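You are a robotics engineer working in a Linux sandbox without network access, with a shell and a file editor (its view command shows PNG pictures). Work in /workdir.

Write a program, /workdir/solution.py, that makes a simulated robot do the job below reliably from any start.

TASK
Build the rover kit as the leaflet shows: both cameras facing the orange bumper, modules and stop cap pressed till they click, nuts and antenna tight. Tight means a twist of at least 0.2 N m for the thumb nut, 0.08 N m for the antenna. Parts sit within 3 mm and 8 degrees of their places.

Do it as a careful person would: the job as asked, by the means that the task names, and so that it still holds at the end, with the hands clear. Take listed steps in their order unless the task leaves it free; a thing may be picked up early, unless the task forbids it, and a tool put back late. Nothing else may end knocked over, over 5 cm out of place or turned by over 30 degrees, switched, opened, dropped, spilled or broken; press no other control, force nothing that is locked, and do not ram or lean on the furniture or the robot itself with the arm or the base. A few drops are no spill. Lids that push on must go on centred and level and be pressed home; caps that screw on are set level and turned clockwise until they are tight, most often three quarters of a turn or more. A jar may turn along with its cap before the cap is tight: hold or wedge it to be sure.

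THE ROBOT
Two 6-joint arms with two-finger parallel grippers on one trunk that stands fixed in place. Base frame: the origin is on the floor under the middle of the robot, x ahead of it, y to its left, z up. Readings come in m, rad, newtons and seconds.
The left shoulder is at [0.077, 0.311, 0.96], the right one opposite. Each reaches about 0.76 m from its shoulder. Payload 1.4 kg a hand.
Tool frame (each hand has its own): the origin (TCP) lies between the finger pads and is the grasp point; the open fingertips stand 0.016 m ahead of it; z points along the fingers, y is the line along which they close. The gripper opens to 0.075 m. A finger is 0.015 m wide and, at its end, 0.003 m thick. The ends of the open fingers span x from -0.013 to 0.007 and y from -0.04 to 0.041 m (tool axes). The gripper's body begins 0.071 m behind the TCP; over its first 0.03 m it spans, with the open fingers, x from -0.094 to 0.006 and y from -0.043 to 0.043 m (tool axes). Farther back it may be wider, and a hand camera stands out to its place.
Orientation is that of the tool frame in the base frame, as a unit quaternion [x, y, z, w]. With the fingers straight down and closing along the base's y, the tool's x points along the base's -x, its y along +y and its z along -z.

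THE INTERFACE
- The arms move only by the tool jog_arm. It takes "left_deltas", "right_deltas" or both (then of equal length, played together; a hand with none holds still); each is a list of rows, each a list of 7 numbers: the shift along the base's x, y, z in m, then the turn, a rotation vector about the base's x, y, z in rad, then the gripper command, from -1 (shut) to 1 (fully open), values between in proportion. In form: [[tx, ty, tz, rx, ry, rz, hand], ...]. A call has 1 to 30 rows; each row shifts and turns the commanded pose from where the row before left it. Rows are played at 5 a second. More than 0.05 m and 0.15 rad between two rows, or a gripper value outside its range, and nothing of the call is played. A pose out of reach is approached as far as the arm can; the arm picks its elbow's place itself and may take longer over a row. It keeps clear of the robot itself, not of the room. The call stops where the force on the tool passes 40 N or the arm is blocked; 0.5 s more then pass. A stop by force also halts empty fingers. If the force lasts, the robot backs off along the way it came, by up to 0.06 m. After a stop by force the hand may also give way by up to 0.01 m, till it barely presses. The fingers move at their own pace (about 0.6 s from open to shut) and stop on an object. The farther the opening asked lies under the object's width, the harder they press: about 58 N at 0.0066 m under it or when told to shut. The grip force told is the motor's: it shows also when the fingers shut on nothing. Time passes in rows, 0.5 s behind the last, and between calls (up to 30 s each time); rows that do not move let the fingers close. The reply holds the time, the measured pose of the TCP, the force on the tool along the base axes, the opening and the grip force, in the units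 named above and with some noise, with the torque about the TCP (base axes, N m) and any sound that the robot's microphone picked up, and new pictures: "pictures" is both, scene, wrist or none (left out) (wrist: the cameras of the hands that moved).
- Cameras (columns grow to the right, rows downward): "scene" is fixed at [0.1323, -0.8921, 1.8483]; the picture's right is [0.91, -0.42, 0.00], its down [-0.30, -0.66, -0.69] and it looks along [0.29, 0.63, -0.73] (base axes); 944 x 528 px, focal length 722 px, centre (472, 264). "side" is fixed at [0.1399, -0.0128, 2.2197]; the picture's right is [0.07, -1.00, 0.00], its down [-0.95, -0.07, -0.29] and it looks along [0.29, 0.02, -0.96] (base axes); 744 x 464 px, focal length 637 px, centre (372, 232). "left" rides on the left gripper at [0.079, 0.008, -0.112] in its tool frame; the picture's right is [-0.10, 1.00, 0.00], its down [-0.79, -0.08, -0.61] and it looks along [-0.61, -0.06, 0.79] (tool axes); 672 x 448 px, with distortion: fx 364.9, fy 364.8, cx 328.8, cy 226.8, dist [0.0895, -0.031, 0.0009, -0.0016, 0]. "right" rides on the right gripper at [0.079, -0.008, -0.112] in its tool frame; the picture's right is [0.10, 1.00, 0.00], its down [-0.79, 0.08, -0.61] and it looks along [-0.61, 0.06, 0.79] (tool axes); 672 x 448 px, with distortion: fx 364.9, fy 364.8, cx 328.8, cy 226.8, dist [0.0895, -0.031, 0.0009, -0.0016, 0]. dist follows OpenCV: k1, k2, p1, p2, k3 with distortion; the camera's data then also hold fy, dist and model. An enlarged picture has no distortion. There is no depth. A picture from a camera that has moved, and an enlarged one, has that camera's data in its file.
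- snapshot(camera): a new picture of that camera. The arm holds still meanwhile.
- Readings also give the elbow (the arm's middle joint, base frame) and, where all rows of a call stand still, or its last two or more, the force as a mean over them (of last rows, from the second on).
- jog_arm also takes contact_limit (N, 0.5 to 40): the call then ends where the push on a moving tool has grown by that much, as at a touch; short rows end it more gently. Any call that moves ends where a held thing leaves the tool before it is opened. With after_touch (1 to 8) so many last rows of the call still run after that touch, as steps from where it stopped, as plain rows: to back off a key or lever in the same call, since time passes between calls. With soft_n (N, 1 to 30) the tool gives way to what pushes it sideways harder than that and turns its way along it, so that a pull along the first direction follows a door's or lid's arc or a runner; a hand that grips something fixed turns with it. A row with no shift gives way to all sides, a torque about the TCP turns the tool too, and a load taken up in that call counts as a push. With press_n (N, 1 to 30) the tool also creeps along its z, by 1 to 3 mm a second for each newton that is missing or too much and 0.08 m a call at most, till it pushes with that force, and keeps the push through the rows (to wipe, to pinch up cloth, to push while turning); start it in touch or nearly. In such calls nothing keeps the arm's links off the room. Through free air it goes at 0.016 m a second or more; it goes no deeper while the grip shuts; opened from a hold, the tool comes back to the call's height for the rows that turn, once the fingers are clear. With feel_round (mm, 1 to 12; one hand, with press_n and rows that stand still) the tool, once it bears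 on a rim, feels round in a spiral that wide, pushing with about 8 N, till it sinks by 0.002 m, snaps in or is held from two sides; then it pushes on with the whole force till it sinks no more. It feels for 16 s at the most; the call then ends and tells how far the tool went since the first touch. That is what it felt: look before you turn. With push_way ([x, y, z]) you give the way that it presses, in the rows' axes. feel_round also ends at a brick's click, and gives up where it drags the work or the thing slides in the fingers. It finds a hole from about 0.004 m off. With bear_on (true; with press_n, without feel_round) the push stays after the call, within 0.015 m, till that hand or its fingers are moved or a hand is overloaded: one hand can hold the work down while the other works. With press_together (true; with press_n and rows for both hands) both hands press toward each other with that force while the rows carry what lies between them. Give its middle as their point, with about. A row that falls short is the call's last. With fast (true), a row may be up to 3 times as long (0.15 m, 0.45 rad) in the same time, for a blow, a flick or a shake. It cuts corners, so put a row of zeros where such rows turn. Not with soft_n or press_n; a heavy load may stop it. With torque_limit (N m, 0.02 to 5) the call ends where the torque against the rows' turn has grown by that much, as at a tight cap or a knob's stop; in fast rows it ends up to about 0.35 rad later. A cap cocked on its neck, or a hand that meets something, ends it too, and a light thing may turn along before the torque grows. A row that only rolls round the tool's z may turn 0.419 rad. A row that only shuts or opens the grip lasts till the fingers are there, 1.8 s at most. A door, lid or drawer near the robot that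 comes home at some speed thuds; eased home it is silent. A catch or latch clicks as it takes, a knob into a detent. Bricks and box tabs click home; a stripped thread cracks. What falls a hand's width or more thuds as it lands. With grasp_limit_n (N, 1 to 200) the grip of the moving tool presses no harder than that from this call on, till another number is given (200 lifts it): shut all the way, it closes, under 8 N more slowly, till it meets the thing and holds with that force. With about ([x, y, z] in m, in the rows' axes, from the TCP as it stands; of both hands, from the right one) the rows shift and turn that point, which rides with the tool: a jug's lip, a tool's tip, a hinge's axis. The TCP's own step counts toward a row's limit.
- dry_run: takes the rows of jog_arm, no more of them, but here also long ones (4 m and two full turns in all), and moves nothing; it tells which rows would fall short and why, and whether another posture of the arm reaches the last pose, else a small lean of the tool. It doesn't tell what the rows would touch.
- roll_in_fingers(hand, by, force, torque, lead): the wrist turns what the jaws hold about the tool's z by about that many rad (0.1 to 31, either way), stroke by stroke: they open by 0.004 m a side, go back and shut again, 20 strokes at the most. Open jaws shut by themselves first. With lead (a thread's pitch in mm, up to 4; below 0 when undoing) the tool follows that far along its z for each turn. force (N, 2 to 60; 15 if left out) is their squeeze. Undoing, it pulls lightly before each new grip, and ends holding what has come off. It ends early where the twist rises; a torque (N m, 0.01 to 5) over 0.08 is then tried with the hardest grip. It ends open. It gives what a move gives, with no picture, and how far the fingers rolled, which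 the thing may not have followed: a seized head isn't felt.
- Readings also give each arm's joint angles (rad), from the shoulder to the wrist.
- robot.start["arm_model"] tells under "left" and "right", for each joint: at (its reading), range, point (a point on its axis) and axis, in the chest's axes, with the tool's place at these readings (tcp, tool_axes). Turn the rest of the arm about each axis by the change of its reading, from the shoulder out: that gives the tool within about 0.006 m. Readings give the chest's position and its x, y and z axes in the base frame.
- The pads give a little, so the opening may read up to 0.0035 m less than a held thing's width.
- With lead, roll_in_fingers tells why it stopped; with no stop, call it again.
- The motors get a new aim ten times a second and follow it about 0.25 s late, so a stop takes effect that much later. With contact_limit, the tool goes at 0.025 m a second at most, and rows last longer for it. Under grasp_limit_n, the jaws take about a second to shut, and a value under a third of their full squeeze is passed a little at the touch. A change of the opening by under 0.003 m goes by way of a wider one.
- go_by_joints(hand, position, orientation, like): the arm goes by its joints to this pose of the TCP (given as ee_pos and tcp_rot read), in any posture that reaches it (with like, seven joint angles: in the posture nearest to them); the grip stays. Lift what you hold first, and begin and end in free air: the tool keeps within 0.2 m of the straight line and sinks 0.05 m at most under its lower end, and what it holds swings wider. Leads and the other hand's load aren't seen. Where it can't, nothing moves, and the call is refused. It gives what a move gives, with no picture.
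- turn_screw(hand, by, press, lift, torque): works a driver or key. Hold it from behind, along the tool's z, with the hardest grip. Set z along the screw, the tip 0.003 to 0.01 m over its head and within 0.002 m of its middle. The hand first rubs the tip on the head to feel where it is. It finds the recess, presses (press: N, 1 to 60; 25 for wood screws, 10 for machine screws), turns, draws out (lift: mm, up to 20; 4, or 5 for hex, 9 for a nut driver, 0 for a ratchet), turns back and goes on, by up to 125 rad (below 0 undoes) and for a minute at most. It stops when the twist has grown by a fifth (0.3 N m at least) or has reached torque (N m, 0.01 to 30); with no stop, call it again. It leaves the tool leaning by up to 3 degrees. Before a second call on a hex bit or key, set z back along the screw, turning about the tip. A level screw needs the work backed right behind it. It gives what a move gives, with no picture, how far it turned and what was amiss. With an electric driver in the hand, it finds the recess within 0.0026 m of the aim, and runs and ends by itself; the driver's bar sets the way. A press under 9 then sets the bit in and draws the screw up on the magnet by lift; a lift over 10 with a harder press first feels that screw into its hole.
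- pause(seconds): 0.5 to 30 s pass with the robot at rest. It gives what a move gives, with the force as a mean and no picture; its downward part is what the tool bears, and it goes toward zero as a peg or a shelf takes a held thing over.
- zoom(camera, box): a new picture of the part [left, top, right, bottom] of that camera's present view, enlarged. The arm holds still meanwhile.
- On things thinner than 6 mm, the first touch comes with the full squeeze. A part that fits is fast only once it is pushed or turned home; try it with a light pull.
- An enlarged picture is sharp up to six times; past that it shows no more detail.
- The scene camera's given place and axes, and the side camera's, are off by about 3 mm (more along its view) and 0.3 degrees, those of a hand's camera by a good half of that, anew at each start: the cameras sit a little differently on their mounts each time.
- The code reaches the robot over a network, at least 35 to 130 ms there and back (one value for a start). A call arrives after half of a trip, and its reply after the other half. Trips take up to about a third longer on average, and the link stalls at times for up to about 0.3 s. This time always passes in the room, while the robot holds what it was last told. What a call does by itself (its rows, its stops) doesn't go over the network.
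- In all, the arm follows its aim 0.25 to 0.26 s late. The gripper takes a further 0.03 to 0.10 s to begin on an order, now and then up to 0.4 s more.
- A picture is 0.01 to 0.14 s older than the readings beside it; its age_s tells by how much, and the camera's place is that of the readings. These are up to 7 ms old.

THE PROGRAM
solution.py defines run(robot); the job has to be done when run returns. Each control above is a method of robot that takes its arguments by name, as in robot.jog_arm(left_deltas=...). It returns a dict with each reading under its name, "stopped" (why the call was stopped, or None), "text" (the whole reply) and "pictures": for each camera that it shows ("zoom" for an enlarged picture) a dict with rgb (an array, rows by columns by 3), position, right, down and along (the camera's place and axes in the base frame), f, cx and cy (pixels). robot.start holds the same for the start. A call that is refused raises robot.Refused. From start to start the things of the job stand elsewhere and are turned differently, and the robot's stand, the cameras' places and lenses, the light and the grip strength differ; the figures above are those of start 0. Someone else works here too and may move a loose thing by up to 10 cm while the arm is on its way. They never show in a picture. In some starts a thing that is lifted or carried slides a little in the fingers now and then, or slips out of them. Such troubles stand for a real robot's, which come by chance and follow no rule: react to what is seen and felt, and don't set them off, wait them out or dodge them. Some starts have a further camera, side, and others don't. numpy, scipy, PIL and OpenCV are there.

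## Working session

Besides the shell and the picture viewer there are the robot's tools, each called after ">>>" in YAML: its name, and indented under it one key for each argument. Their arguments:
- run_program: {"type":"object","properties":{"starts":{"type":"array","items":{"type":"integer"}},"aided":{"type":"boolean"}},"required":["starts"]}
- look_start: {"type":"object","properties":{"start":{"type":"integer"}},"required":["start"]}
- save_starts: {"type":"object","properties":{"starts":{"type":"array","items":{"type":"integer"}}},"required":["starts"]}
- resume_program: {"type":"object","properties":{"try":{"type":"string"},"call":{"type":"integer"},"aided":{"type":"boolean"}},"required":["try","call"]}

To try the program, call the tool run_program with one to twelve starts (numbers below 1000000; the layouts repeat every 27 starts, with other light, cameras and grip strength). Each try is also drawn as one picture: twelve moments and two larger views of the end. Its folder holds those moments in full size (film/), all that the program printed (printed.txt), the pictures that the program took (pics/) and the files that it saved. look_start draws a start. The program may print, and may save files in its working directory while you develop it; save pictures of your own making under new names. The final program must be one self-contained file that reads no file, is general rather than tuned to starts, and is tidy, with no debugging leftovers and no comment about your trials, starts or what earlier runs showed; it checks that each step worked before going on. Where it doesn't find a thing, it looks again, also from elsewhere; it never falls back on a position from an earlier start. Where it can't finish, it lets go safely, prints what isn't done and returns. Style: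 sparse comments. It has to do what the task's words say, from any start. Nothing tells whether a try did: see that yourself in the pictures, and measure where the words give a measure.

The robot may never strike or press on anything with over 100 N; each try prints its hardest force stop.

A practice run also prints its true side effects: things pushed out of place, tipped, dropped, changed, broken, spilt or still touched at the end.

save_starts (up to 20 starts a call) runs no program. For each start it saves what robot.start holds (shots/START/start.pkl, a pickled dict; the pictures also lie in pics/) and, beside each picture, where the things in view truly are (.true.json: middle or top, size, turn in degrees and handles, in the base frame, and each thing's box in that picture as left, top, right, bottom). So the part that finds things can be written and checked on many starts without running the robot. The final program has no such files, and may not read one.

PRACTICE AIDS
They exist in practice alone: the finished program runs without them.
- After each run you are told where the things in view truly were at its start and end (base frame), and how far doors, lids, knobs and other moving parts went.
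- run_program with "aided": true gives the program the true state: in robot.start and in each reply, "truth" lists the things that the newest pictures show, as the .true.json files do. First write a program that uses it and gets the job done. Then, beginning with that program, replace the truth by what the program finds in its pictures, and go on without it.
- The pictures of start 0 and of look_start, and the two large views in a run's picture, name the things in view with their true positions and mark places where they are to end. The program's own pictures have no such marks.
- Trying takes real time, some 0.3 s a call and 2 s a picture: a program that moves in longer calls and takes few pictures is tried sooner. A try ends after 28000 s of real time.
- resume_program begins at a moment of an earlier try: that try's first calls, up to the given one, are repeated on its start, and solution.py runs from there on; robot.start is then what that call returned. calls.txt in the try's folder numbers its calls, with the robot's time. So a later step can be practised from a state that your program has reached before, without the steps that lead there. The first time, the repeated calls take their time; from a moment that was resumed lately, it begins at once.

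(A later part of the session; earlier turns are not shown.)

```bash
cd /workdir; cat src/c_vision.py src/d_arm.py
```

```text
# ---------------------------------------------------------------- pictures and fitting

def camera_pose(pic):
    u, _, vt = np.linalg.svd(np.c_[pic['right'], pic['down'], pic['along']])
    return pose(pic['position'], u @ vt)


class View:
    """An enlarged picture (these have no distortion), and the frame of the camera that took it."""

    def __init__(self, pic, frame, gain=1.0):
        self.frame, self.f, self.rgb = frame, float(pic['f']), pic['rgb']
        self.centre = np.array([pic['cx'], pic['cy']]) - 0.5
        self.size = np.array(self.rgb.shape[1::-1])
        self.image = cv2.GaussianBlur(np.float32(self.rgb * np.float32(gain)), (0, 0), 0.6)
        self.slopes = {}

    def balance(self):
        """The gain that gives the bench its usual colour, or None if too little of it shows."""
        grid = np.stack(np.meshgrid(np.linspace(0.42, 0.8, 40), np.linspace(-0.5, 0.45, 90), [BENCH]), -1).reshape(-1, 3)
        uv, z = self.project(grid)
        uv = uv[self.inside(uv) & (z > 0.05)]
        if len(uv) < 300:
            return None
        rgb = sample(self.image, uv[None])[0]
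        t = tone_of(rgb)
        green = t[:, 1] - (t[:, 0] + t[:, 2]) / 2
        bench = (green > 0.05) & (green < 0.3) & (t.mean(1) > 4.3) & (t[:, 1] - t[:, 0] > -0.06)
        return (np.array(GREEN) / np.median(rgb[bench], 0)).astype(np.float32) if bench.sum() > 150 else None

    def project(self, X):
        c = apply(inv(self.frame.T), X)
        return self.f * c[..., :2] / np.maximum(c[..., 2:], 1e-3) + self.centre, c[..., 2]

    def rays(self, uv):
        return unit(np.c_[(uv - self.centre) / self.f, np.ones(len(uv))]) @ self.frame.T[:3, :3].T

    def inside(self, uv):
        return ((uv > 3) & (uv < self.size - 4)).all(-1)

    def slope(self, blur):
        if blur not in self.slopes:
            soft = cv2.GaussianBlur(tone_of(self.image), (0, 0), blur)
            self.slopes[blur] = [blur * 2.5 * g for g in np.gradient(soft, axis=(1, 0))]
        return self.slopes[blur]


def sample(image, uv):
    uv = uv.astype(np.float32)
    return cv2.remap(image, uv[..., 0], uv[..., 1], cv2.INTER_LINEAR, borderMode=cv2.BORDER_REPLICATE)


def hue_first(d):
    """A difference of tones with its brightness, which shading changes, played down."""
    return d - 0.55 * d.mean(-1, keepdims=True)


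def strength(step, expect):
    """From 0 to 1: how well steps of tone across edges agree with the expected ones."""
    size = np.linalg.norm(step, axis=-1)
    sure = np.clip((np.linalg.norm(expect, axis=-1) - 0.15) / 0.25, 0, 1)
    agree = np.clip(0.3 + (unit(hue_first(step)) * unit(expect)).sum(-1), 0.03, 1)
    return size ** 2 / (size ** 2 + (0.12 + 0.2 * sure) ** 2) * (0.6 * (1 - sure) + sure * agree)


class Edges:
    """The visible edge points of one body in one view."""

    def __init__(self, view, body, scene, gap=4.0):
        self.view, self.body = view, body
        T, eye = body.T, view.frame.T[:3, 3]
        P, W = body.model.outline(apply(inv(T), eye))
        X = apply(T, P)
        uv, z = view.project(X)
        along = view.project(X + MM * W @ T[:3, :3].T)[0] - uv
        scale = view.f * MM / np.maximum(z, 1e-3)
        length = np.linalg.norm(along, axis=1)
        keep = (z > 0.03) & view.inside(uv) & (length > 0.15 * scale)
        share = np.cumsum(np.where(keep, np.minimum(1, 2 * length / gap), 0))
        keep &= np.diff(np.floor(np.r_[0, share + 1e-6])) > 0
        self.points = P[keep]
        if not keep.any():
            return
        uv, scale, along = uv[keep], scale[keep], unit(along[keep])
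        normal = along[:, ::-1] * (-1, 1)
        others = [b for b in scene if b is not body] + [body]
        seen = cast(others, eye, view.rays(uv), 0.25 * MM)[0] > np.linalg.norm(X[keep] - eye, axis=1) - 0.2 * MM
        self.points, uv, self.normal, self.scale = self.points[seen], uv[seen], normal[seen], scale[seen]
        aside = self.normal * np.maximum(1.0, 0.6 * self.scale)[:, None]
        rays = view.rays(np.vstack([uv - aside, uv + aside]))
        _, tone, which = cast(others, eye, rays)
        ground = eye + rays * ((BENCH - eye[2]) / np.minimum(rays[:, 2], -1e-6))[:, None]
        tone[(which < 0) & (ground[:, 0] > 0.4) & (ground[:, 0] < 0.8)] = tone_of(np.array(GREEN))
        n = len(uv)
        self.expect = hue_first(np.nan_to_num(tone[n:] - tone[:n]))
        self.border = which[:n] != which[n:]

    def __len__(self):
        return len(self.points)

    def place(self):
        return self.view.project(apply(self.body.T, self.points))[0]

    def jacobian(self):
        """How the points move in the picture with a twist of the body: n x 2 x 6."""
        T = inv(self.view.frame.T) @ self.body.T
        c = apply(T, self.points)
        a = self.view.f / c[:, 2, None, None] * (T[:2, :3] - (c[:, :2] / c[:, 2:])[:, :, None] * T[2, :3])
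        return np.concatenate([a, np.cross(self.points[:, None], a)], axis=2)

    def measure(self, reach):
        """Notes the likeliest edges within reach pixels across each point."""
        self.start = self.place()
        s = np.arange(-reach - 2, reach + 3.0)
        line = self.start[:, None] + s[:, None] * self.normal[:, None]
        along = (self.normal[:, ::-1] * (1, -1))[:, None]
        rgb = sum(sample(self.view.image, line + k * along) for k in (-1.5, 0, 1.5)) / 3
        tone = tone_of(rgb)
        good = strength(tone[:, 2:] - tone[:, :-2], self.expect[:, None] * 0.999)[:, 1:-1]
        rise = np.linalg.norm(rgb[:, 2:] - rgb[:, :-2], axis=2)
        a, b, c = rise[:, :-2], rise[:, 1:-1], rise[:, 2:]
        good = np.where((b >= a) & (b > c) & self.view.inside(line[:, 2:-2]), good, 0)
        where = s[2:-2] + 0.5 * (a - c) / np.minimum(a - 2 * b + c, -1e-6)
        best = np.argsort(-good, axis=1)[:, :5]
        self.found, self.good = np.take_along_axis(where, best, 1), np.take_along_axis(good, best, 1)

    def match(self, slack):
        """Offsets to the measured edges, how far each is believed, and their noise."""
        noise = np.hypot(0.5, 0.25 * self.scale)
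        d = self.found - ((self.place() - self.start) * self.normal).sum(1)[:, None]
        w = self.good * np.exp(-0.5 * np.minimum(d ** 2 / (noise ** 2 + slack ** 2)[:, None], 60))
        total = w.sum(1)
        return (w * d).sum(1) / (total + 1e-12), total / (total + 0.12), noise

    def evidence(self, slack):
        """Information on the body's pose, capped for the errors that all of its edges share."""
        d, weight, noise = self.match(slack)
        J = (self.jacobian() * self.normal[:, :, None]).sum(1)
        w = 0.3 * weight / (noise ** 2 + 0.3 * slack ** 2)
        H, g = J.T @ (w[:, None] * J), J.T @ (w * d)
        middle = self.points.mean(0)
        sight = apply(inv(self.body.T), self.view.frame.T[:3, 3]) - middle
        size = np.ptp(self.points, axis=0).max() + 5 * MM
        bias = 0.06 * MM + 0.1 * MM / self.scale.mean()
        A = adjoint(pose(middle)) * np.r_[[bias] * 3, [2 * bias / size] * 3]
        depth = np.r_[sight, 0, 0, 0] * 2 * bias / size
        cap = np.linalg.inv(np.eye(6) + H @ (A @ A.T + np.outer(depth, depth)))
        return cap @ H, cap @ g

    def support(self):
        return self.match(0.6)[1]


def search(belief, edges, tries=1200):
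    """Coarse alignment: draws errors in the directions that show most, and keeps to the best."""
    stride = max(1, sum(map(len, edges)) // 250)
    moves = [e.jacobian()[::stride] @ belief.relative(e.body, e.view.frame) for e in edges]
    total = sum(map(len, moves))
    J = np.concatenate(moves).reshape(2 * total, -1) / np.sqrt(total)
    size, ways = np.linalg.eigh(J @ belief.P @ J.T)
    main = np.flatnonzero(size > 1.2 ** 2)[-7:]
    if size[-1] < 2.5 ** 2:
        return np.zeros(len(belief.P))
    basis = belief.P @ J.T @ ways[:, main] / np.sqrt(size[main])
    moves = [m @ basis for m in moves]
    rng = np.random.default_rng(0)
    draws, width = 1.3 * rng.normal(size=(tries * len(main) // 6, len(main))), 1.0
    draws[0] = 0
    for _ in range(5):
        score = -0.002 * (draws ** 2).sum(1)
        for e, m in zip(edges, moves):
            normal = e.normal[::stride]
            reach = width * np.sqrt((m ** 2).sum((1, 2)).mean())
            blur = min((1.5, 2.5, 4.0, 6.0), key=lambda b: abs(b - reach / 5))
            uv = e.place()[::stride] + (draws @ m.reshape(-1, len(main)).T).reshape(len(draws), -1, 2)
            gx, gy = (sample(g, uv) for g in e.view.slope(blur))
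            across = gx * normal[:, :1] + gy * normal[:, 1:]
            skew = np.abs(gx * normal[:, 1:] - gy * normal[:, :1]).sum(-1) / (np.abs(across).sum(-1) + 1e-3)
            score += (strength(across, e.expect[::stride]) / (1 + 4 * skew ** 2) * e.view.inside(uv)).sum(1) / total
        best = draws[np.argsort(-score)[:12]]
        width *= 0.5
        n = 50 * len(main)
        draws = best[rng.integers(0, 12, n)] + rng.normal(size=(n, len(main))) * width * 0.6
        draws[:12] = best
    return basis @ best[0]


def fit(belief, views, bodies, scene, tries=1200):
    """Updates the belief so that the bodies' edges lie on those in the views; returns the edges."""
    def gather():
        return [e for e in (Edges(v, b, scene) for v in views for b in bodies) if len(e) > 5]

    edges = gather()
    if not edges:
        return []
    P, x = belief.P, search(belief, edges, tries)
    belief.nudge(x)
    for span in (8, 4):
        edges = gather() if x.any() else edges
        for e in edges:
            e.measure(span)
        maps = [belief.relative(e.body, e.view.frame) for e in edges]
        for slack in np.geomspace(span / 2.5, 0.4, 5):
            H, g = np.zeros_like(P), np.zeros(len(P))
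            for e, A in zip(edges, maps):
                h, b = e.evidence(slack)
                H += A.T @ h @ A
                g += A.T @ b
            s = np.flatnonzero(np.diag(H))
            K = P[:, s] @ np.linalg.inv(np.eye(len(s)) + H[np.ix_(s, s)] @ P[np.ix_(s, s)])
            step = K @ (g + H @ x)[s] - x
            belief.nudge(step)
            x = x + step
    P = P - K @ H[s] @ P
    belief.P = (P + P.T) / 2
    return edges


def support(edges, body=None):
    """The share of outline points that lie on an edge of the picture, and their number."""
    values = [e.support()[e.border] for e in edges if body is None or e.body is body]
    values = np.concatenate(values) if values else np.zeros(0)
    return (values.mean() if len(values) else 0.0), len(values)


class Camera:
    def __init__(self, name, pic, frame):
        self.name, self.frame, self.f = name, frame, pic['f']
        self.centre, self.size = np.array([pic['cx'], pic['cy']]), np.array(pic['rgb'].shape[1::-1])
        self.dist, self.gain = pic.get('dist', (0, 0)), None

    def box(self, point, size):
        """The part of the picture that shows a ball of this size round a point."""
        c = apply(inv(self.frame.T), point)
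        xy = c[:2] / max(c[2], 0.02)
        r = min(xy @ xy, 1.5)
        half = self.size / 2 / np.clip(self.size[1] * max(c[2], 0.02) / (self.f * size), 1, 6)
        uv = np.clip(self.centre + self.f * xy * (1 + self.dist[0] * r + self.dist[1] * r * r), half, self.size - half)
        return [int(round(x)) for x in (*(uv - half), *(uv + half))]


# ---------------------------------------------------------------- finding things on the bench

ROUND = ('short spacer', 'long spacer', 'nut', 'lidar', 'stop cap', 'antenna')
CELL = 2.5 * MM
PLAN = np.stack(np.meshgrid(np.arange(0.33, 0.88, CELL), np.arange(-0.56, 0.58, CELL), indexing='ij'), -1)

# colour, its tolerance in hue and brightness, the height, length and width (mm; no width: round) of its face, its foot
LOOKS = {
    'base': (BLACK, 0.10, 0.25, 45, 190, None, 0),
    'plywood deck': (WOOD, 0.12, 0.3, 21, 185, None, 16),
    'top deck': (SLATE, 0.07, 0.18, 21, 185, None, 16),
    'rack': (WOOD, 0.14, 0.35, 8, 380, 48, 0),
    'battery': (YELLOW, 0.25, 0.35, 26, 70, 38, 0),
    'computer': (LEAF, 0.16, 0.45, 26, 76, 50, 0),
    'driver': (RED, 0.3, 0.45, 16, 50, 34, 0),
    'stereo camera': (SILVER, 0.045, 0.45, 26, 88, 24, 0),
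    'lidar': (BLUE, 0.22, 0.45, 42, 48, None, 0),
    'stop cap': (RED, 0.3, 0.45, 20, 31, None, 0),
    'nut': (BRASS, 0.25, 0.45, 16, 26, None, 0),
    'short spacer': (BLUE, 0.25, 0.5, 28, 20, None, 0),
    'long spacer': (SILVER, 0.06, 0.5, 42, 20, None, 0),
    'antenna': (BLACK, 0.12, 0.35, 25, 18, None, 0),
    'mast': (WHITE, 0.06, 0.25, 100, 40, 22, 0),
}


def likeness(tone, name):
    colour, hue, light = LOOKS[name][:3]
    d = tone - tone_of(np.array(colour))
    level = d.mean(-1)
    return np.exp(-0.5 * (((d - level[..., None]) ** 2).sum(-1) / hue ** 2 + (level / light) ** 2))


def candidates(views, name, known, count=8):
    """Poses on the bench where colour and outline suit the thing and no known part shows, best first."""
    height, long, wide, foot = LOOKS[name][3:]
    X = np.dstack([PLAN, np.full(PLAN.shape[:2], BENCH + height * MM)])
    like = np.zeros(PLAN.shape[:2], np.float32)
    for view in views:
        uv, z = view.project(X)
        seen = view.inside(uv) & (z > 0.05)
        like[seen] = likeness(tone_of(sample(view.image, uv)), name)[seen]
        seen &= like > 0.03
        like[seen] *= cast(known, view.frame.T[:3, 3], view.rays(uv[seen]), -MM)[2] < 0
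    n = int((long / 2 + 30) * MM / CELL)
    a, b = np.mgrid[-n:n + 1, -n:n + 1] * CELL / MM
    yaws = np.radians(np.arange(-180, 0, 3 if name == 'rack' else 10) if wide else [-90])
    yaws = yaws[np.abs(yaws + np.pi / 2) < 0.5] if name == 'rack' else yaws
    scores = []
    for yaw in yaws:
        u, v = a * np.cos(yaw) + b * np.sin(yaw), b * np.cos(yaw) - a * np.sin(yaw)
        out = np.maximum(np.abs(u) - long / 2, np.abs(v) - wide / 2) if wide else np.hypot(u, v) - long / 2
        inner, ring = out < 0, (out > 2) & (out < 22)
        scores.append(cv2.filter2D(like.astype(np.float32), -1, (inner / inner.sum() - ring / ring.sum()).astype(np.float32)))
    best, at = np.max(scores, 0) * np.where((PLAN[..., 0] < 0.81) & (PLAN[..., 1] > -0.43), 1, 0.6), np.argmax(scores, 0)
    found = []
    for _ in range(count):
        i, j = np.unravel_index(np.argmax(best), best.shape)
        if best[i, j] < 0.06:
            break
        found.append(flat(*PLAN[i, j], BENCH + foot * MM, yaws[at[i, j]]))
        best[np.linalg.norm(PLAN - PLAN[i, j], axis=2) < min(0.75 * long, 60) * MM] = 0
    return found


# ---------------------------------------------------------------- the arms

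# With all joints at zero the upper arm stands upright and the fingers point ahead.
JOINT_STEPS = np.array([[0, 0, 0], [0.02, 0, 0], [0, 0, 0.264], [0.245, 0, 0.06], [0.0739, 0, 0], [0, 0, 0]])
JOINT_AXES = np.array([[0, 0, 1], [0, 1, 0], [0, 1, 0], [0, 1, 0], [0, 0, 1], [1, 0, 0]], float)
AHEAD = np.array([[0, 0, 1], [0, 1, 0], [-1, 0, 0]], float)
WRIST = np.array([-0.044, 0, -0.1664])
LOWEST = np.array([-1.6, -1.535, -1.25, -1.535, -1.535, -2.059])
HIGHEST = np.array([1.6, 2.059, 1.483, 1.535, 1.535, 2.059])
STIFFNESS = np.array([80, 80, 80, 10, 10, 10.0])
FRICTION = np.array([2.0, 7.2, 4.5, 4.4, 3.2, 3.0]) * 1e-3
FLEX = np.array([0, 1.0, 0.5, 4.5, 8.5, 0]) * 1e-3
OFFSETS = np.array([8, 8, 10, 32, 28, 65]) * 1e-3
USUAL = np.array([0, 0.75, -0.3, 1.12, 0, 0])
PLAY = 2.1e-3
OPEN = 0.075
MOST_OFF = spread(8, 12, 1.5, 1.5)
LIMBS = (Model().box(0, 0, 80, 90, -40, 305, FINGER, ''),
         Model().hull([(x, y, z + h) for x, z in ((-40, 20), (275, 60)) for y in (-35, 35) for h in (-35, 35)], FINGER),
         Model().box(38, 0, 135, 70, -30, 75, FINGER, ''))


def aim(heading, tilt, roll=0.0):
    """Tool orientation: fingers tilted from straight down toward a heading, then rolled."""
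    return turn((0, 0, heading)) @ turn((0, np.pi / 2 - tilt, 0)) @ AHEAD @ turn((0, 0, roll))


def links(q):
    """The frame of each link at its joint, from the arm's root."""
    T, frames = np.eye(4), []
    for step, axis, angle in zip(JOINT_STEPS, JOINT_AXES, q):
        T = T @ pose(step, turn(axis * angle))
        frames.append(T)
    return np.array(frames)


def forward(q):
    """The tool's pose, and each joint's point and axis."""
    frames = links(q)
    return frames[-1] @ pose(-AHEAD @ WRIST, AHEAD), frames[:, :3, 3], np.einsum('nij,nj->ni', frames[:, :3, :3], JOINT_AXES)


def jacobian(q):
    T, points, axes = forward(q)
    return np.vstack([np.cross(axes, T[:3, 3] - points).T, axes.T])


def inverse(T):
    """Joint angles with the elbow up; it is straight for a pose out of reach."""
    w = apply(T, WRIST)
    heading = np.arctan2(w[1], w[0])
    R = turn((0, 0, -heading)) @ T[:3, :3] @ AHEAD.T
    pitch, side = np.arctan2(-R[2, 0], R[0, 0]), np.arcsin(np.clip(R[1, 0], -1, 1))
    pitch += 2 * np.pi * (pitch < -np.pi / 2)
    r, z = np.hypot(w[0], w[1]) - 0.02 - 0.0739 * np.cos(pitch), w[2] + 0.0739 * np.sin(pitch)
    upper, fore = 0.264, np.hypot(0.245, 0.06)
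    c = (r * r + z * z - upper ** 2 - fore ** 2) / (2 * upper * fore)
    bend = np.arccos(np.clip(c, -1, 1))
    shoulder = np.arctan2(r, z) - np.arctan2(fore * np.sin(bend), upper + fore * np.cos(bend))
    elbow = bend - np.arctan2(0.245, 0.06)
    return np.array([heading, shoulder, elbow, pitch - shoulder - elbow, side, np.arctan2(-R[1, 2], R[1, 1])])


def sag(q):
    T, points, axes = forward(q)
    return FLEX * (np.cross(apply(T, (-0.035, 0, -0.1)) - points, -7.85 * UP) * axes).sum(1)


def gap(A, B):
    """The shift and the rotation vector, in base axes, that lead from one pose to another."""
    return np.r_[B[:3, 3] - A[:3, 3], rotvec(B[:3, :3] @ A[:3, :3].T)]


def displaced(T, d):
    return pose(T[:3, 3] + d[:3], turn(d[3:]) @ T[:3, :3])


def steps(A, B, step, angle=0.12):
    d = gap(A, B)
    n = int(max(1, np.ceil(np.linalg.norm(d[:3]) / step), np.ceil(np.linalg.norm(d[3:]) / angle)))
    return [between(A, B, (i + 1) / n) for i in range(n)]


class Flange(Frame):
    """The tool's place by the joints; its errors are the joints' offsets."""

    def __init__(self, root):
        super().__init__(parent=root)
        self.offsets = np.zeros(6)

    def bend(self, angles):
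        self.angles = angles
        self.local = forward(angles + self.offsets)[0]
        self.gain = adjoint(pose(R=self.local[:3, :3].T)) @ jacobian(angles + self.offsets)

    def nudge(self, d):
        self.offsets = self.offsets + d
        self.bend(self.angles)


class Hand:
    def __init__(self, side, start, belief):
        self.side, self.belief, self.sign = side, belief, 1 if side == 'left' else -1
        self.origin = pose(np.array(start['chest position']) + (0.06, 0.3 * self.sign, 0))
        self.root = Frame(self.origin.copy())
        self.flange = Flange(self.root)
        self.tool = Body('gripper', None, parent=self.flange)
        self.q, self.play, self.held, self.span = None, 0.0, None, 0.0
        self.note(start)
        self.mount = inv(self.origin @ forward(self.q)[0]) @ camera_pose(start['pictures'][side])
        self.camera = Frame(self.mount.copy(), self.tool)
        self.grip = OPEN
        self.stopped()
        self.mistrust(1)
        belief.loosen(self.camera, spread(1.5, 1.5, 0.18, 0.18))
        belief.loosen(self.tool, spread(0.4, 0.4, 0.12, 0.12))

    @property
    def T(self):
        return self.tool.T

    def mistrust(self, scale):
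        """Allows for offsets in the joints. They turn the tool, but hardly shift it in the usual posture."""
        A = np.diag(OFFSETS * (1, 1, 1, scale, scale, scale ** 0.5))
        self.belief.widen([self.root, self.flange], np.vstack([-jacobian(USUAL)[:3] @ A, np.zeros((3, 6)), A]))
        self.belief.loosen(self.root, spread(2.5 * scale, 2 * scale, 0.5, 0.2), axes=self.origin @ pose(forward(USUAL)[0][:3, 3]))

    def note(self, reply):
        """Takes in the readings; the pose refines the coarser joint angles."""
        def read(name):
            return np.array(reply[f'{self.side}_{name}'])

        q = read('joint angles')[[0, 1, 3, 4, 5, 6]] - (0, 0, np.pi / 2, 0, np.pi / 2, 0)
        q *= (-self.sign, 1, 1, 1, self.sign, -self.sign)
        weight = np.array([5, 5, 5, 0.4, 0.4, 0.4])
        J = weight[:, None] * jacobian(q)
        d = gap(self.origin @ forward(q)[0], pose(read('ee_pos'), Rotation.from_quat(read('tcp_rot')).as_matrix()))
        self.moved(q + np.linalg.solve(J.T @ J + np.eye(6), J.T @ (weight * d)))
        self.width = float(read('grip_width'))
        self.tool.model = gripper_model(round(self.width, 3))

    def moved(self, q):
        if self.q is not None:
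            self.play = np.clip(self.play - (q - self.q)[0], -PLAY, PLAY)
            way = np.abs(q - self.q).max()
            if way > 0.003:
                keep = np.exp(-way / 0.6)
                self.tool.local = twist(keep * untwist(self.tool.local))
                self.belief.loosen(self.tool, np.sqrt(1 - keep ** 2) * spread(0.5, 0.5, 0.12, 0.12), keep)
                self.belief.loosen(self.tool, np.r_[np.zeros(5), 0.3 * PLAY], axes=self.origin)
        self.q = q
        self.flange.bend(q + sag(q) + (self.play, 0, 0, 0, 0, 0))

    def joints(self, T):
        """The joint angles that truly put the tool there, and the room left to their limits."""
        true = inverse(inv(self.root.T) @ T @ inv(self.tool.local))
        q = true - self.flange.offsets
        q = q - sag(q)
        return q, min((q - LOWEST).min(), (HIGHEST - q).min(), true[2] - LOWEST[2]) - 0.02

    def shape(self, T=None, width=None):
        """The arm and what it holds as solids: as it stands, or with the tool at T."""
        q = self.q if T is None else self.joints(T)[0]
        T = self.T if T is None else T
        bodies = [Body('gripper', gripper_model(round(self.width if width is None else width, 3)), T)]
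        bodies += [Body('limb', m, self.origin @ frame) for m, frame in zip(LIMBS, links(q)[1:])]
        return bodies + ([Body(self.held.name, self.held.model, T @ self.held.local)] if self.held else [])

    def orders(self, path, push=None):
        """Poses to command along a path, ahead of it by friction, by play and by what loads (force, torque) bend."""
        last, play, orders = self.q + (self.play, 0, 0, 0, 0, 0), self.play, []
        for T, load in zip(path, np.broadcast_to(0.0 if push is None else push, (len(path), 6))):
            q = self.joints(T)[0]
            if self.held:
                weight = 9.81 * MASS[self.held.name] * UP
                load = load + np.r_[weight, np.cross(apply(T @ self.held.local, self.held.model.middle) - T[:3, 3], weight)]
            self.lead = np.clip(self.lead + (q - last) / 0.001, -1, 1)
            play = np.clip(play - (q - last)[0] * PLAY / 0.001, -PLAY, PLAY)
            self.aimed, last = q - (play, 0, 0, 0, 0, 0), q
            orders.append(displaced(forward(self.aimed + self.lead * FRICTION + jacobian(q).T @ load / STIFFNESS)[0], -self.offset))
        return orders

    def rows(self, orders):
        """Rows for a list of poses to command; a number among them sets the grip."""
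        rows = []
        for order in orders:
            if np.isscalar(order):
                self.grip, order = order, self.order
            d = gap(self.order, order)
            n = int(max(1, np.ceil(np.linalg.norm(d[:3]) / 0.0495), np.ceil(np.linalg.norm(d[3:]) / 0.148)))
            rows += [[*map(float, d / n), float(np.clip(2 * self.grip / OPEN - 1, -1, 1))]] * n
            self.order = order
        return rows

    def learn(self):
        """After a move through free air: how far the tool comes to rest off its orders."""
        miss = gap(forward(self.aimed)[0], forward(self.q)[0])
        self.offset = np.clip(self.offset + 0.45 * miss, -MOST_OFF, MOST_OFF)

    def stopped(self):
        self.order, self.offset, self.lead = forward(self.q)[0], np.zeros(6), np.zeros(6)
```

```bash
cd /workdir; cat src/e_rig.py src/f_grips.py
```

```text
# ---------------------------------------------------------------- looking and moving

class Failed(Exception):
    pass


class NoWay(Failed):
    """The arm has no clear way to its goal."""


class Lost(Failed):
    """The part is not where it was thought to be."""


TABLE = Body('bench', Model().box(700, 0, 630, 2400, 680, 740, None, ''))
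SURROUNDINGS = Body('surroundings', Model().box(620, -740, 470, 600, 740, 785, None, '').box(960, 0, 260, 2400, 740, 1050, None, '')
                    .box(620, 800, 470, 480, 740, 800, None, ''))


class Rig:
    def __init__(self, robot):
        self.robot, self.belief, self.parts = robot, Belief(), []
        start = robot.start
        self.hands = [Hand(side, start, self.belief) for side in ('left', 'right')]
        self.left, self.right = self.hands
        self.cameras = {h.side: Camera(h.side, start['pictures'][h.side], h.camera) for h in self.hands}
        for name in ('scene', 'side'):
            if name in start['pictures']:
                frame = Frame(camera_pose(start['pictures'][name]))
                self.belief.loosen(frame, spread(3, 5, 0.3, 0.3))
                self.cameras[name] = Camera(name, start['pictures'][name], frame)
        self.clicked = False

    def other(self, hand):
        return self.right if hand is self.left else self.left

    def named(self, name, index=0):
        return [b for b in self.parts if b.name == name][index]

    def holder(self, part):
        return next((h for h in self.hands if h.held is part), None)

    def scene(self):
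        return self.parts + [b for h in self.hands for b in [h.tool] + h.shape()[1:4]]

    def obstacles(self, hand, ignore=()):
        return [b for b in self.parts + [TABLE, SURROUNDINGS] if b is not hand.held and b not in ignore]

    def picture(self, name, point, size):
        camera = self.cameras[name]
        pic = self.listen(self.robot.zoom(camera=name, box=camera.box(point, size)))['pictures']['zoom']
        for hand in self.hands:
            if hand.side == name:
                hand.moved(inverse(inv(hand.origin) @ camera_pose(pic) @ inv(hand.mount)))
        if camera.gain is None:
            camera.gain = View(pic, camera.frame).balance()
        return View(pic, camera.frame, 1.0 if camera.gain is None else camera.gain)

    def listen(self, reply):
        for line in reply['text'].splitlines():
            for sound in re.findall('snap|click|pop', line) if line.startswith('heard') else []:
                self.clicked = sound != 'pop'
        return reply

    def call(self, name, **arguments):
        self.reply = self.listen(getattr(self.robot, name)(**arguments))
        for hand in self.hands:
            hand.note(self.reply)
        return self.reply

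    def play(self, orders, **options):
        """Sends orders ({hand: list}); gives False if the robot stopped on the way."""
        rows = {hand: hand.rows(o) for hand, o in orders.items()}
        n = max(map(len, rows.values()))
        for r in rows.values():
            r += [[0.0] * 6 + r[-1][6:]] * (n - len(r))
        done = all(not self.call('jog_arm', **{f'{h.side}_deltas': r[i:i + 30] for h, r in rows.items()}, **options)['stopped']
                   for i in range(0, n, 30))
        if not done:
            for hand in rows:
                hand.stopped()
            if any(hand.held for hand in rows):
                self.call('pause', seconds=0.6)
        for hand in self.hands:
            if hand.held and hand.grip == 0 and hand.width < min(0.4 * hand.span, 0.004):
                part, hand.held = hand.held, None
                self.belief.attach(part, None)
                raise Lost(f'the {part.name} slipped out')
        return done

    def follow(self, hand, path, push=None, **options):
        done = self.play({hand: hand.orders(path, push)}, **options)
        if done and push is None:
            hand.learn()
        return done

    def move(self, hand, goal, step=0.02):
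        return self.follow(hand, steps(hand.T, goal, step))

    def settle(self, hand, goal, within=0.6 * MM, tries=4):
        for _ in range(tries):
            d = gap(hand.T, goal)
            if np.linalg.norm(d[:3] * (1, 1, 0.5)) < within and np.linalg.norm(d[3:]) < 12 * within:
                break
            self.move(hand, goal)

    def grip(self, hand, width, force=200):
        hand.grip = width
        return self.play({hand: [hand.order]}, grasp_limit_n=force)

    def room(self, hand, T, width=None, ignore=(), most=0.02):
        shape = hand.shape(T, width)
        return clearance(shape[:1] + shape[2:], self.obstacles(hand, ignore), most)

    def apart(self, hand, T):
        return clearance(hand.shape(T), self.other(hand).shape(), 0.05)

    def route(self, hand, goal, width, margin):
        """Waypoints from where the hand stands to a pose, clear of everything; None if there is no way."""
        start, others = hand.T, self.other(hand).shape()
        ends = [(T[:3, 3], self.room(hand, T, w), self.apart(hand, T)) for T, w in ((start, hand.width), (goal, width))]
        least = min(0.03, hand.joints(start)[1] - 0.005)

        def free(T):
            far = [np.linalg.norm(T[:3, 3] - end[0]) for end in ends]
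            room, apart = (min(k * margin, *(end[k] + 0.2 * max(0, d - 0.02) for end, d in zip(ends, far))) - MM for k in (1, 2))
            wide = max(width, hand.width) if min(far) > 0.05 else hand.width if far[0] < far[1] else width
            return (hand.joints(T)[1] > least and self.room(hand, T, wide, most=room) >= room
                    and clearance(hand.shape(T), others, apart) >= apart)

        def clear(A, B):
            path = steps(A, B, 0.012, 0.08)
            return all(free(T) for k in (0, 4, 2, 6, 1, 5, 3, 7) for T in path[::-1][k::8])

        nodes = []
        for T in (start, goal):
            back = -turn(heading_of(T) * UP)[:, 0]
            nodes += [shifted(T, up * UP + away * back) for up in (0, 0.025, 0.05, 0.09, 0.14, 0.2) for away in (0, 0.04, 0.09, 0.16) if up or away]
        for heading in np.radians([-30, -5, 20]) * hand.sign:
            for far, high in ((0.33, 0.0), (0.45, 0.05), (0.5, 0.12)):
                nodes.append(pose(apply(hand.origin, (far * np.cos(heading), far * np.sin(heading), high)), aim(heading, 2 * far - 0.1)))
        nodes = [start, goal] + [T for T in nodes if hand.joints(T)[1] > 0.1]
        places, ways = np.array([T[:3, 3] for T in nodes]), np.array([T[:3, :3].ravel() for T in nodes])
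        cost = cdist(places, places) + 0.05 * cdist(ways, ways) + 0.03
        good = {0, 1}
        for _ in range(400):
            before = dijkstra(cost, indices=1, return_predecessors=True)[1]
            if before[0] < 0:
                return None
            chain = [0]
            while chain[-1] != 1:
                chain.append(before[chain[-1]])
            for item in chain + list(zip(chain, chain[1:])):
                if item not in good:
                    if not (clear(nodes[item[0]], nodes[item[1]]) if isinstance(item, tuple) else free(nodes[item])):
                        cost[item] = cost.T[item] = np.inf
                        break
                    good.add(item)
            else:
                return [nodes[i] for i in chain]

    def travel(self, hand, goal, width=None):
        width = hand.width if width is None else width
        for margin in (0.018, 0.010, 0.005) if self.apart(hand, goal) > 0.012 else ():
            route = self.route(hand, goal, width, margin)
            if route:
                break
        else:
            raise NoWay('no clear way for the arm')
        path = []
        for A, B in zip(route, route[1:]):
            n = len(steps(A, B, 1.8 * margin, 0.1)) + 1
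            s = (np.arange(n) + 1) / n
            path += [between(A, B, k) for k in 0.55 * s + 0.45 * (1 - np.cos(np.pi * s)) / 2]
        orders = hand.orders(path)
        if abs(width - hand.width) > 0.002:
            old, half, new = ([(0.012 - self.room(hand, T, w, most=0.012)) ** 2 for T in path] for w in np.linspace(hand.width, width, 3))
            k = min(range(1, len(path) + 1), key=lambda k: sum(old[:k]) + sum(half[max(0, k - 2):k]) + sum(new[max(0, k - 2):]))
            orders.insert(k, width)
        if not self.play({hand: orders}):
            raise Failed('the arm was stopped')
        hand.learn()

    def viewpoint(self, hand, point, distance, heading, elevation):
        """The tool pose at which the hand's camera sees a point, just clear of the fingertips."""
        R = aim(heading, np.pi / 2 - elevation - 24 * DEG)
        sight = turn((0, 0, heading)) @ (np.cos(elevation), 0, -np.sin(elevation))
        return pose(point - distance * sight - R @ hand.mount[:3, 3], R)

    def bearing(self, hand, point):
        return np.arctan2(point[1] - hand.origin[1, 3], point[0] - hand.origin[0, 3])


# ---------------------------------------------------------------- grips and seats

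TIP = np.array([7, 0, 16]) * MM
TILTS = np.radians([44, 48, 40, 52, 36, 55, 32, 58, 28, 62, 24, 66])

# where the fingertips go on each part (x, y, z in mm), its width there, and the tool's heading on it
GRIPS = {
    'battery': [((0, 0, 13), 70, 90)],
    'driver': [((0, 0, 3), 50, 90)],
    'short spacer': [((0, 0, 18), 18, 90)],
    'long spacer': [((0, 0, 26), 18, 90)],
    'plywood deck': [((x, 4, 8), 3, 90) for x in (-40.5, 40.5)],
    'stereo camera': [((x, 0, 6), 24, h) for x in (0, -15, 15) for h in (0, 180)],
    'computer': [((x, 0, 14.5), 50, h) for x in (0, -15, 15) for h in (0, 180)],
    'top deck': [((0, -40, 7), 28, h) for h in (90, 70, 110, 50, 130)],
    'nut': [((0, 0, 3.5), 26, 90)],
    'lidar': [((0, 0, z), 54, 90) for z in (5, 11)],
    'stop cap': [((0, 0, 8), 30, 90)],
    'mast': [((0, 0, 48), 14, h) for h in (90, 0, 180)] + [((0, 0, 85), w, h) for w, h in ((40, 90), (22, 0), (22, 180))],
    'antenna': [((0, 0, 12), 16, 90)],
}

# the part that carries it, its places there (mm), and how far above them it begins to go on
SEATS = {
    'driver': ('base', [(0, 30, 50)], 6.5),
    'battery': ('base', [(0, -35, 50)], 8.5),
    'short spacer': ('base', [(x, y, 50) for x, y in POSTS], 110),
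    'plywood deck': ('base', [(0, 0, 86)], 74),
    'stereo camera': ('plywood deck', [(0, -63.8, 5)], 7),
    'computer': ('plywood deck', [(0, 20, 5)], 12),
    'long spacer': ('base', [(x, y, 91) for x, y in POSTS], 69),
    'top deck': ('base', [(0, 0, 141)], 19),
    'nut': ('base', [(x, y, 145.5) for x, y in POSTS], 14.5),
    'stop cap': ('top deck', [(0, 26, 6)], 6.3),
    'lidar': ('top deck', [(0, -40, 5)], 11),
    'antenna': ('top deck', [(46, 40, 5)], 11),
    'mast': ('top deck', [(-46, 40, 5)], 17.7),
}
CLICKS = ('driver', 'stereo camera', 'lidar', 'stop cap', 'mast')
# the squeeze (N) with which it is run down, and the twist (N m) that makes it tight
THREADS = {'nut': (20, 0.35), 'antenna': (18, 0.14)}


def hold_for(point, heading, tilt):
    """A part's pose in the tool's frame, with the fingertips just past a point of it."""
    R = aim(heading, tilt)
    return inv(pose((np.array(point) + 3 * np.array([np.cos(heading), np.sin(heading), 0])) * MM - R @ TIP, R))


def heading_of(T):
    return np.arctan2(-T[0, 1], T[1, 1])


def opening(width):
    return min(OPEN, width + (14 if width > 5 * MM else 10) * MM)


class Planner(Rig):
    def ease(self, hand, T, width, part, enough=0.0):
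        """Up to 1: how much room the joints, the fingertips and the rest of the arm have there."""
        ease = min(1.0, hand.joints(T)[1] / 0.35)
        others = self.obstacles(hand, [part])
        for tips, room in ((False, 9 * MM), (True, 2.4 * MM)):
            if ease > enough:
                ease = min(ease, clearance([Body('gripper', gripper_model(round(width, 3), tips), T)], others, room) / room)
        return ease

    def stance(self, hand, part, hold, T, rise, width, enough=0.0):
        """The easiest tool pose at which the held part stands at T, and can rise from there."""
        poses = [T @ inv(hold)]
        if part.name in ROUND:
            swing = self.bearing(hand, T[:3, 3]) - heading_of(poses[0])
            poses = [swung(poses[0], T[:3, 3], (swing + a * DEG) * UP) for a in (0, 12, -12, 24, -24, 36, -36, 50, -50, 65, -65)]
        best = enough, None
        for G in poses:
            ease = 1.0
            for z in (rise, 0, rise / 2):
                ease = min(ease, self.ease(hand, shifted(G, z * UP), width, part, best[0])) if ease > best[0] else ease
            if ease > best[0] + 0.02 * (best[1] is not None):
                best = ease, G
            if best[0] > 0.97:
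                break
        return best

    def plan(self, part, goal, rise, hands=None):
        """The best way to carry a part there: ease, hand, the tool's pose at the part, and the width gripped."""
        best = 0.1, None, None, None
        for tilt in TILTS:
            awkward = 0.6 * abs(tilt - TILTS[0])
            for hand in hands or self.hands:
                for point, width, heading in GRIPS[part.name]:
                    hold, wide, enough = hold_for(point, heading * DEG, tilt), opening(width * MM), best[0] + awkward + 0.02
                    if enough > 1 or clearance([Body('gripper', gripper_model(round(wide, 3)), inv(hold))], [Body('', part.model)]) < MM:
                        continue
                    there, G = self.stance(hand, part, hold, goal, rise, min(wide, (width + 3) * MM), enough)
                    if G is not None:
                        here, G = self.stance(hand, part, hold, part.T, 0.025, wide, enough)
                    if G is not None:
                        best = min(here, there) - awkward, hand, G, width * MM
        return best

    def ease_from(self, part, T, goal, rise):
        home = part.local
        part.put(T)
        ease = self.plan(part, goal, rise)[0]
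        part.local = home
        return ease

    def touch(self, hand, paths, part, width, others=()):
        """The easiest way to set the fingertips on a point that rides on a part through these poses."""
        best = 0.0, None
        for point, poses in paths:
            for tilt in np.radians([28, 36, 44, 52, 58, 64]):
                for swing in np.radians([0, -15, 15, -30, 30]):
                    R = aim(self.bearing(hand, point) + swing, tilt)
                    path = [T @ inv(poses[0]) @ pose(point - R @ TIP, R) for T in poses]
                    ease = min(0.75, clearance(hand.shape(path[0], 0.03), others, 0.03) / 0.03)
                    for T in path[::-max(1, len(path) // 3)] + path[:1]:
                        for z in (0.004, 0.03):
                            ease = min(ease, self.ease(hand, shifted(T, z * UP), width, part, best[0])) if ease > best[0] else ease
                    if ease > best[0] + 0.03:
                        best = ease, path
        return best

    def arc(self, hand, part, T):
        """Tool poses of the widest clockwise stroke round an upright part at T."""
        point, width = GRIPS[part.name][0][:2]
        best = []
        for least in (0.55, 0.3):
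            for tilt in np.radians([44, 50, 56, 62]):
                run = []
                for heading in self.bearing(hand, T[:3, 3]) + np.radians(np.arange(80, -81, -4)):
                    G = pose(T[:3, 3]) @ inv(hold_for(point, heading, tilt))
                    run = run + [G] if self.ease(hand, G, opening(width * MM), part, least) > least else []
                    best = max(best, run, key=len)
            if len(best) > 12:
                break
        return best[::2]

    def vantage(self, hand, part, poses):
        """A pose from which this hand sees a part well while the other takes it through these tool poses."""
        worker = self.other(hand)
        busy = [b for T in poses for b in worker.shape(T)]
        T = poses[-1] @ inv(worker.T) @ part.T if worker.held is part else part.T
        marks = apply(T, part.model.points[::max(1, len(part.model.points) // 60)])
        point = apply(T, (0, 0, 0.005))
        screens = [b for b in self.parts if b is not part] + worker.shape(poses[-1])[:4]
        across = unit(point - (poses[-1] @ worker.mount)[:3, 3])
        options = [hand.T] + [self.viewpoint(hand, point, distance, self.bearing(hand, point) - hand.sign * swing * DEG, rise * DEG)
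                              for distance in (0.3, 0.38, 0.46) for swing in (-15, 0, 15, 30, 45, 60) for rise in (14, 25, 38)]
        scored = []
        for V in options:
            eye = V @ hand.mount
            sight = apply(inv(eye), point)
            if hand.joints(V)[1] > 0.15 and np.abs(sight[:2]).max() < 0.35 * sight[2]:
                depth = cast(screens + hand.shape(V)[:1], eye[:3, 3], unit(marks - eye[:3, 3]))[0]
                seen = np.mean(depth > np.linalg.norm(marks - eye[:3, 3], axis=1) - MM)
                angle = np.linalg.norm(np.cross(across, unit(point - eye[:3, 3])))
                scored.append((seen * angle / sight[2] ** 0.3 * (1.15 if V is options[0] else 1), V))
        for _, V in sorted(scored, key=lambda s: -s[0]):
            if self.room(hand, V) > 0.018 and clearance(hand.shape(V), busy, 0.05) > 0.04:
                return V
        return self.rest(hand)

    def rest(self, hand):
        return pose(hand.origin[:3, 3] + (0.3, 0.06 * hand.sign, 0.0), aim(0.2 * hand.sign, 30 * DEG))
```

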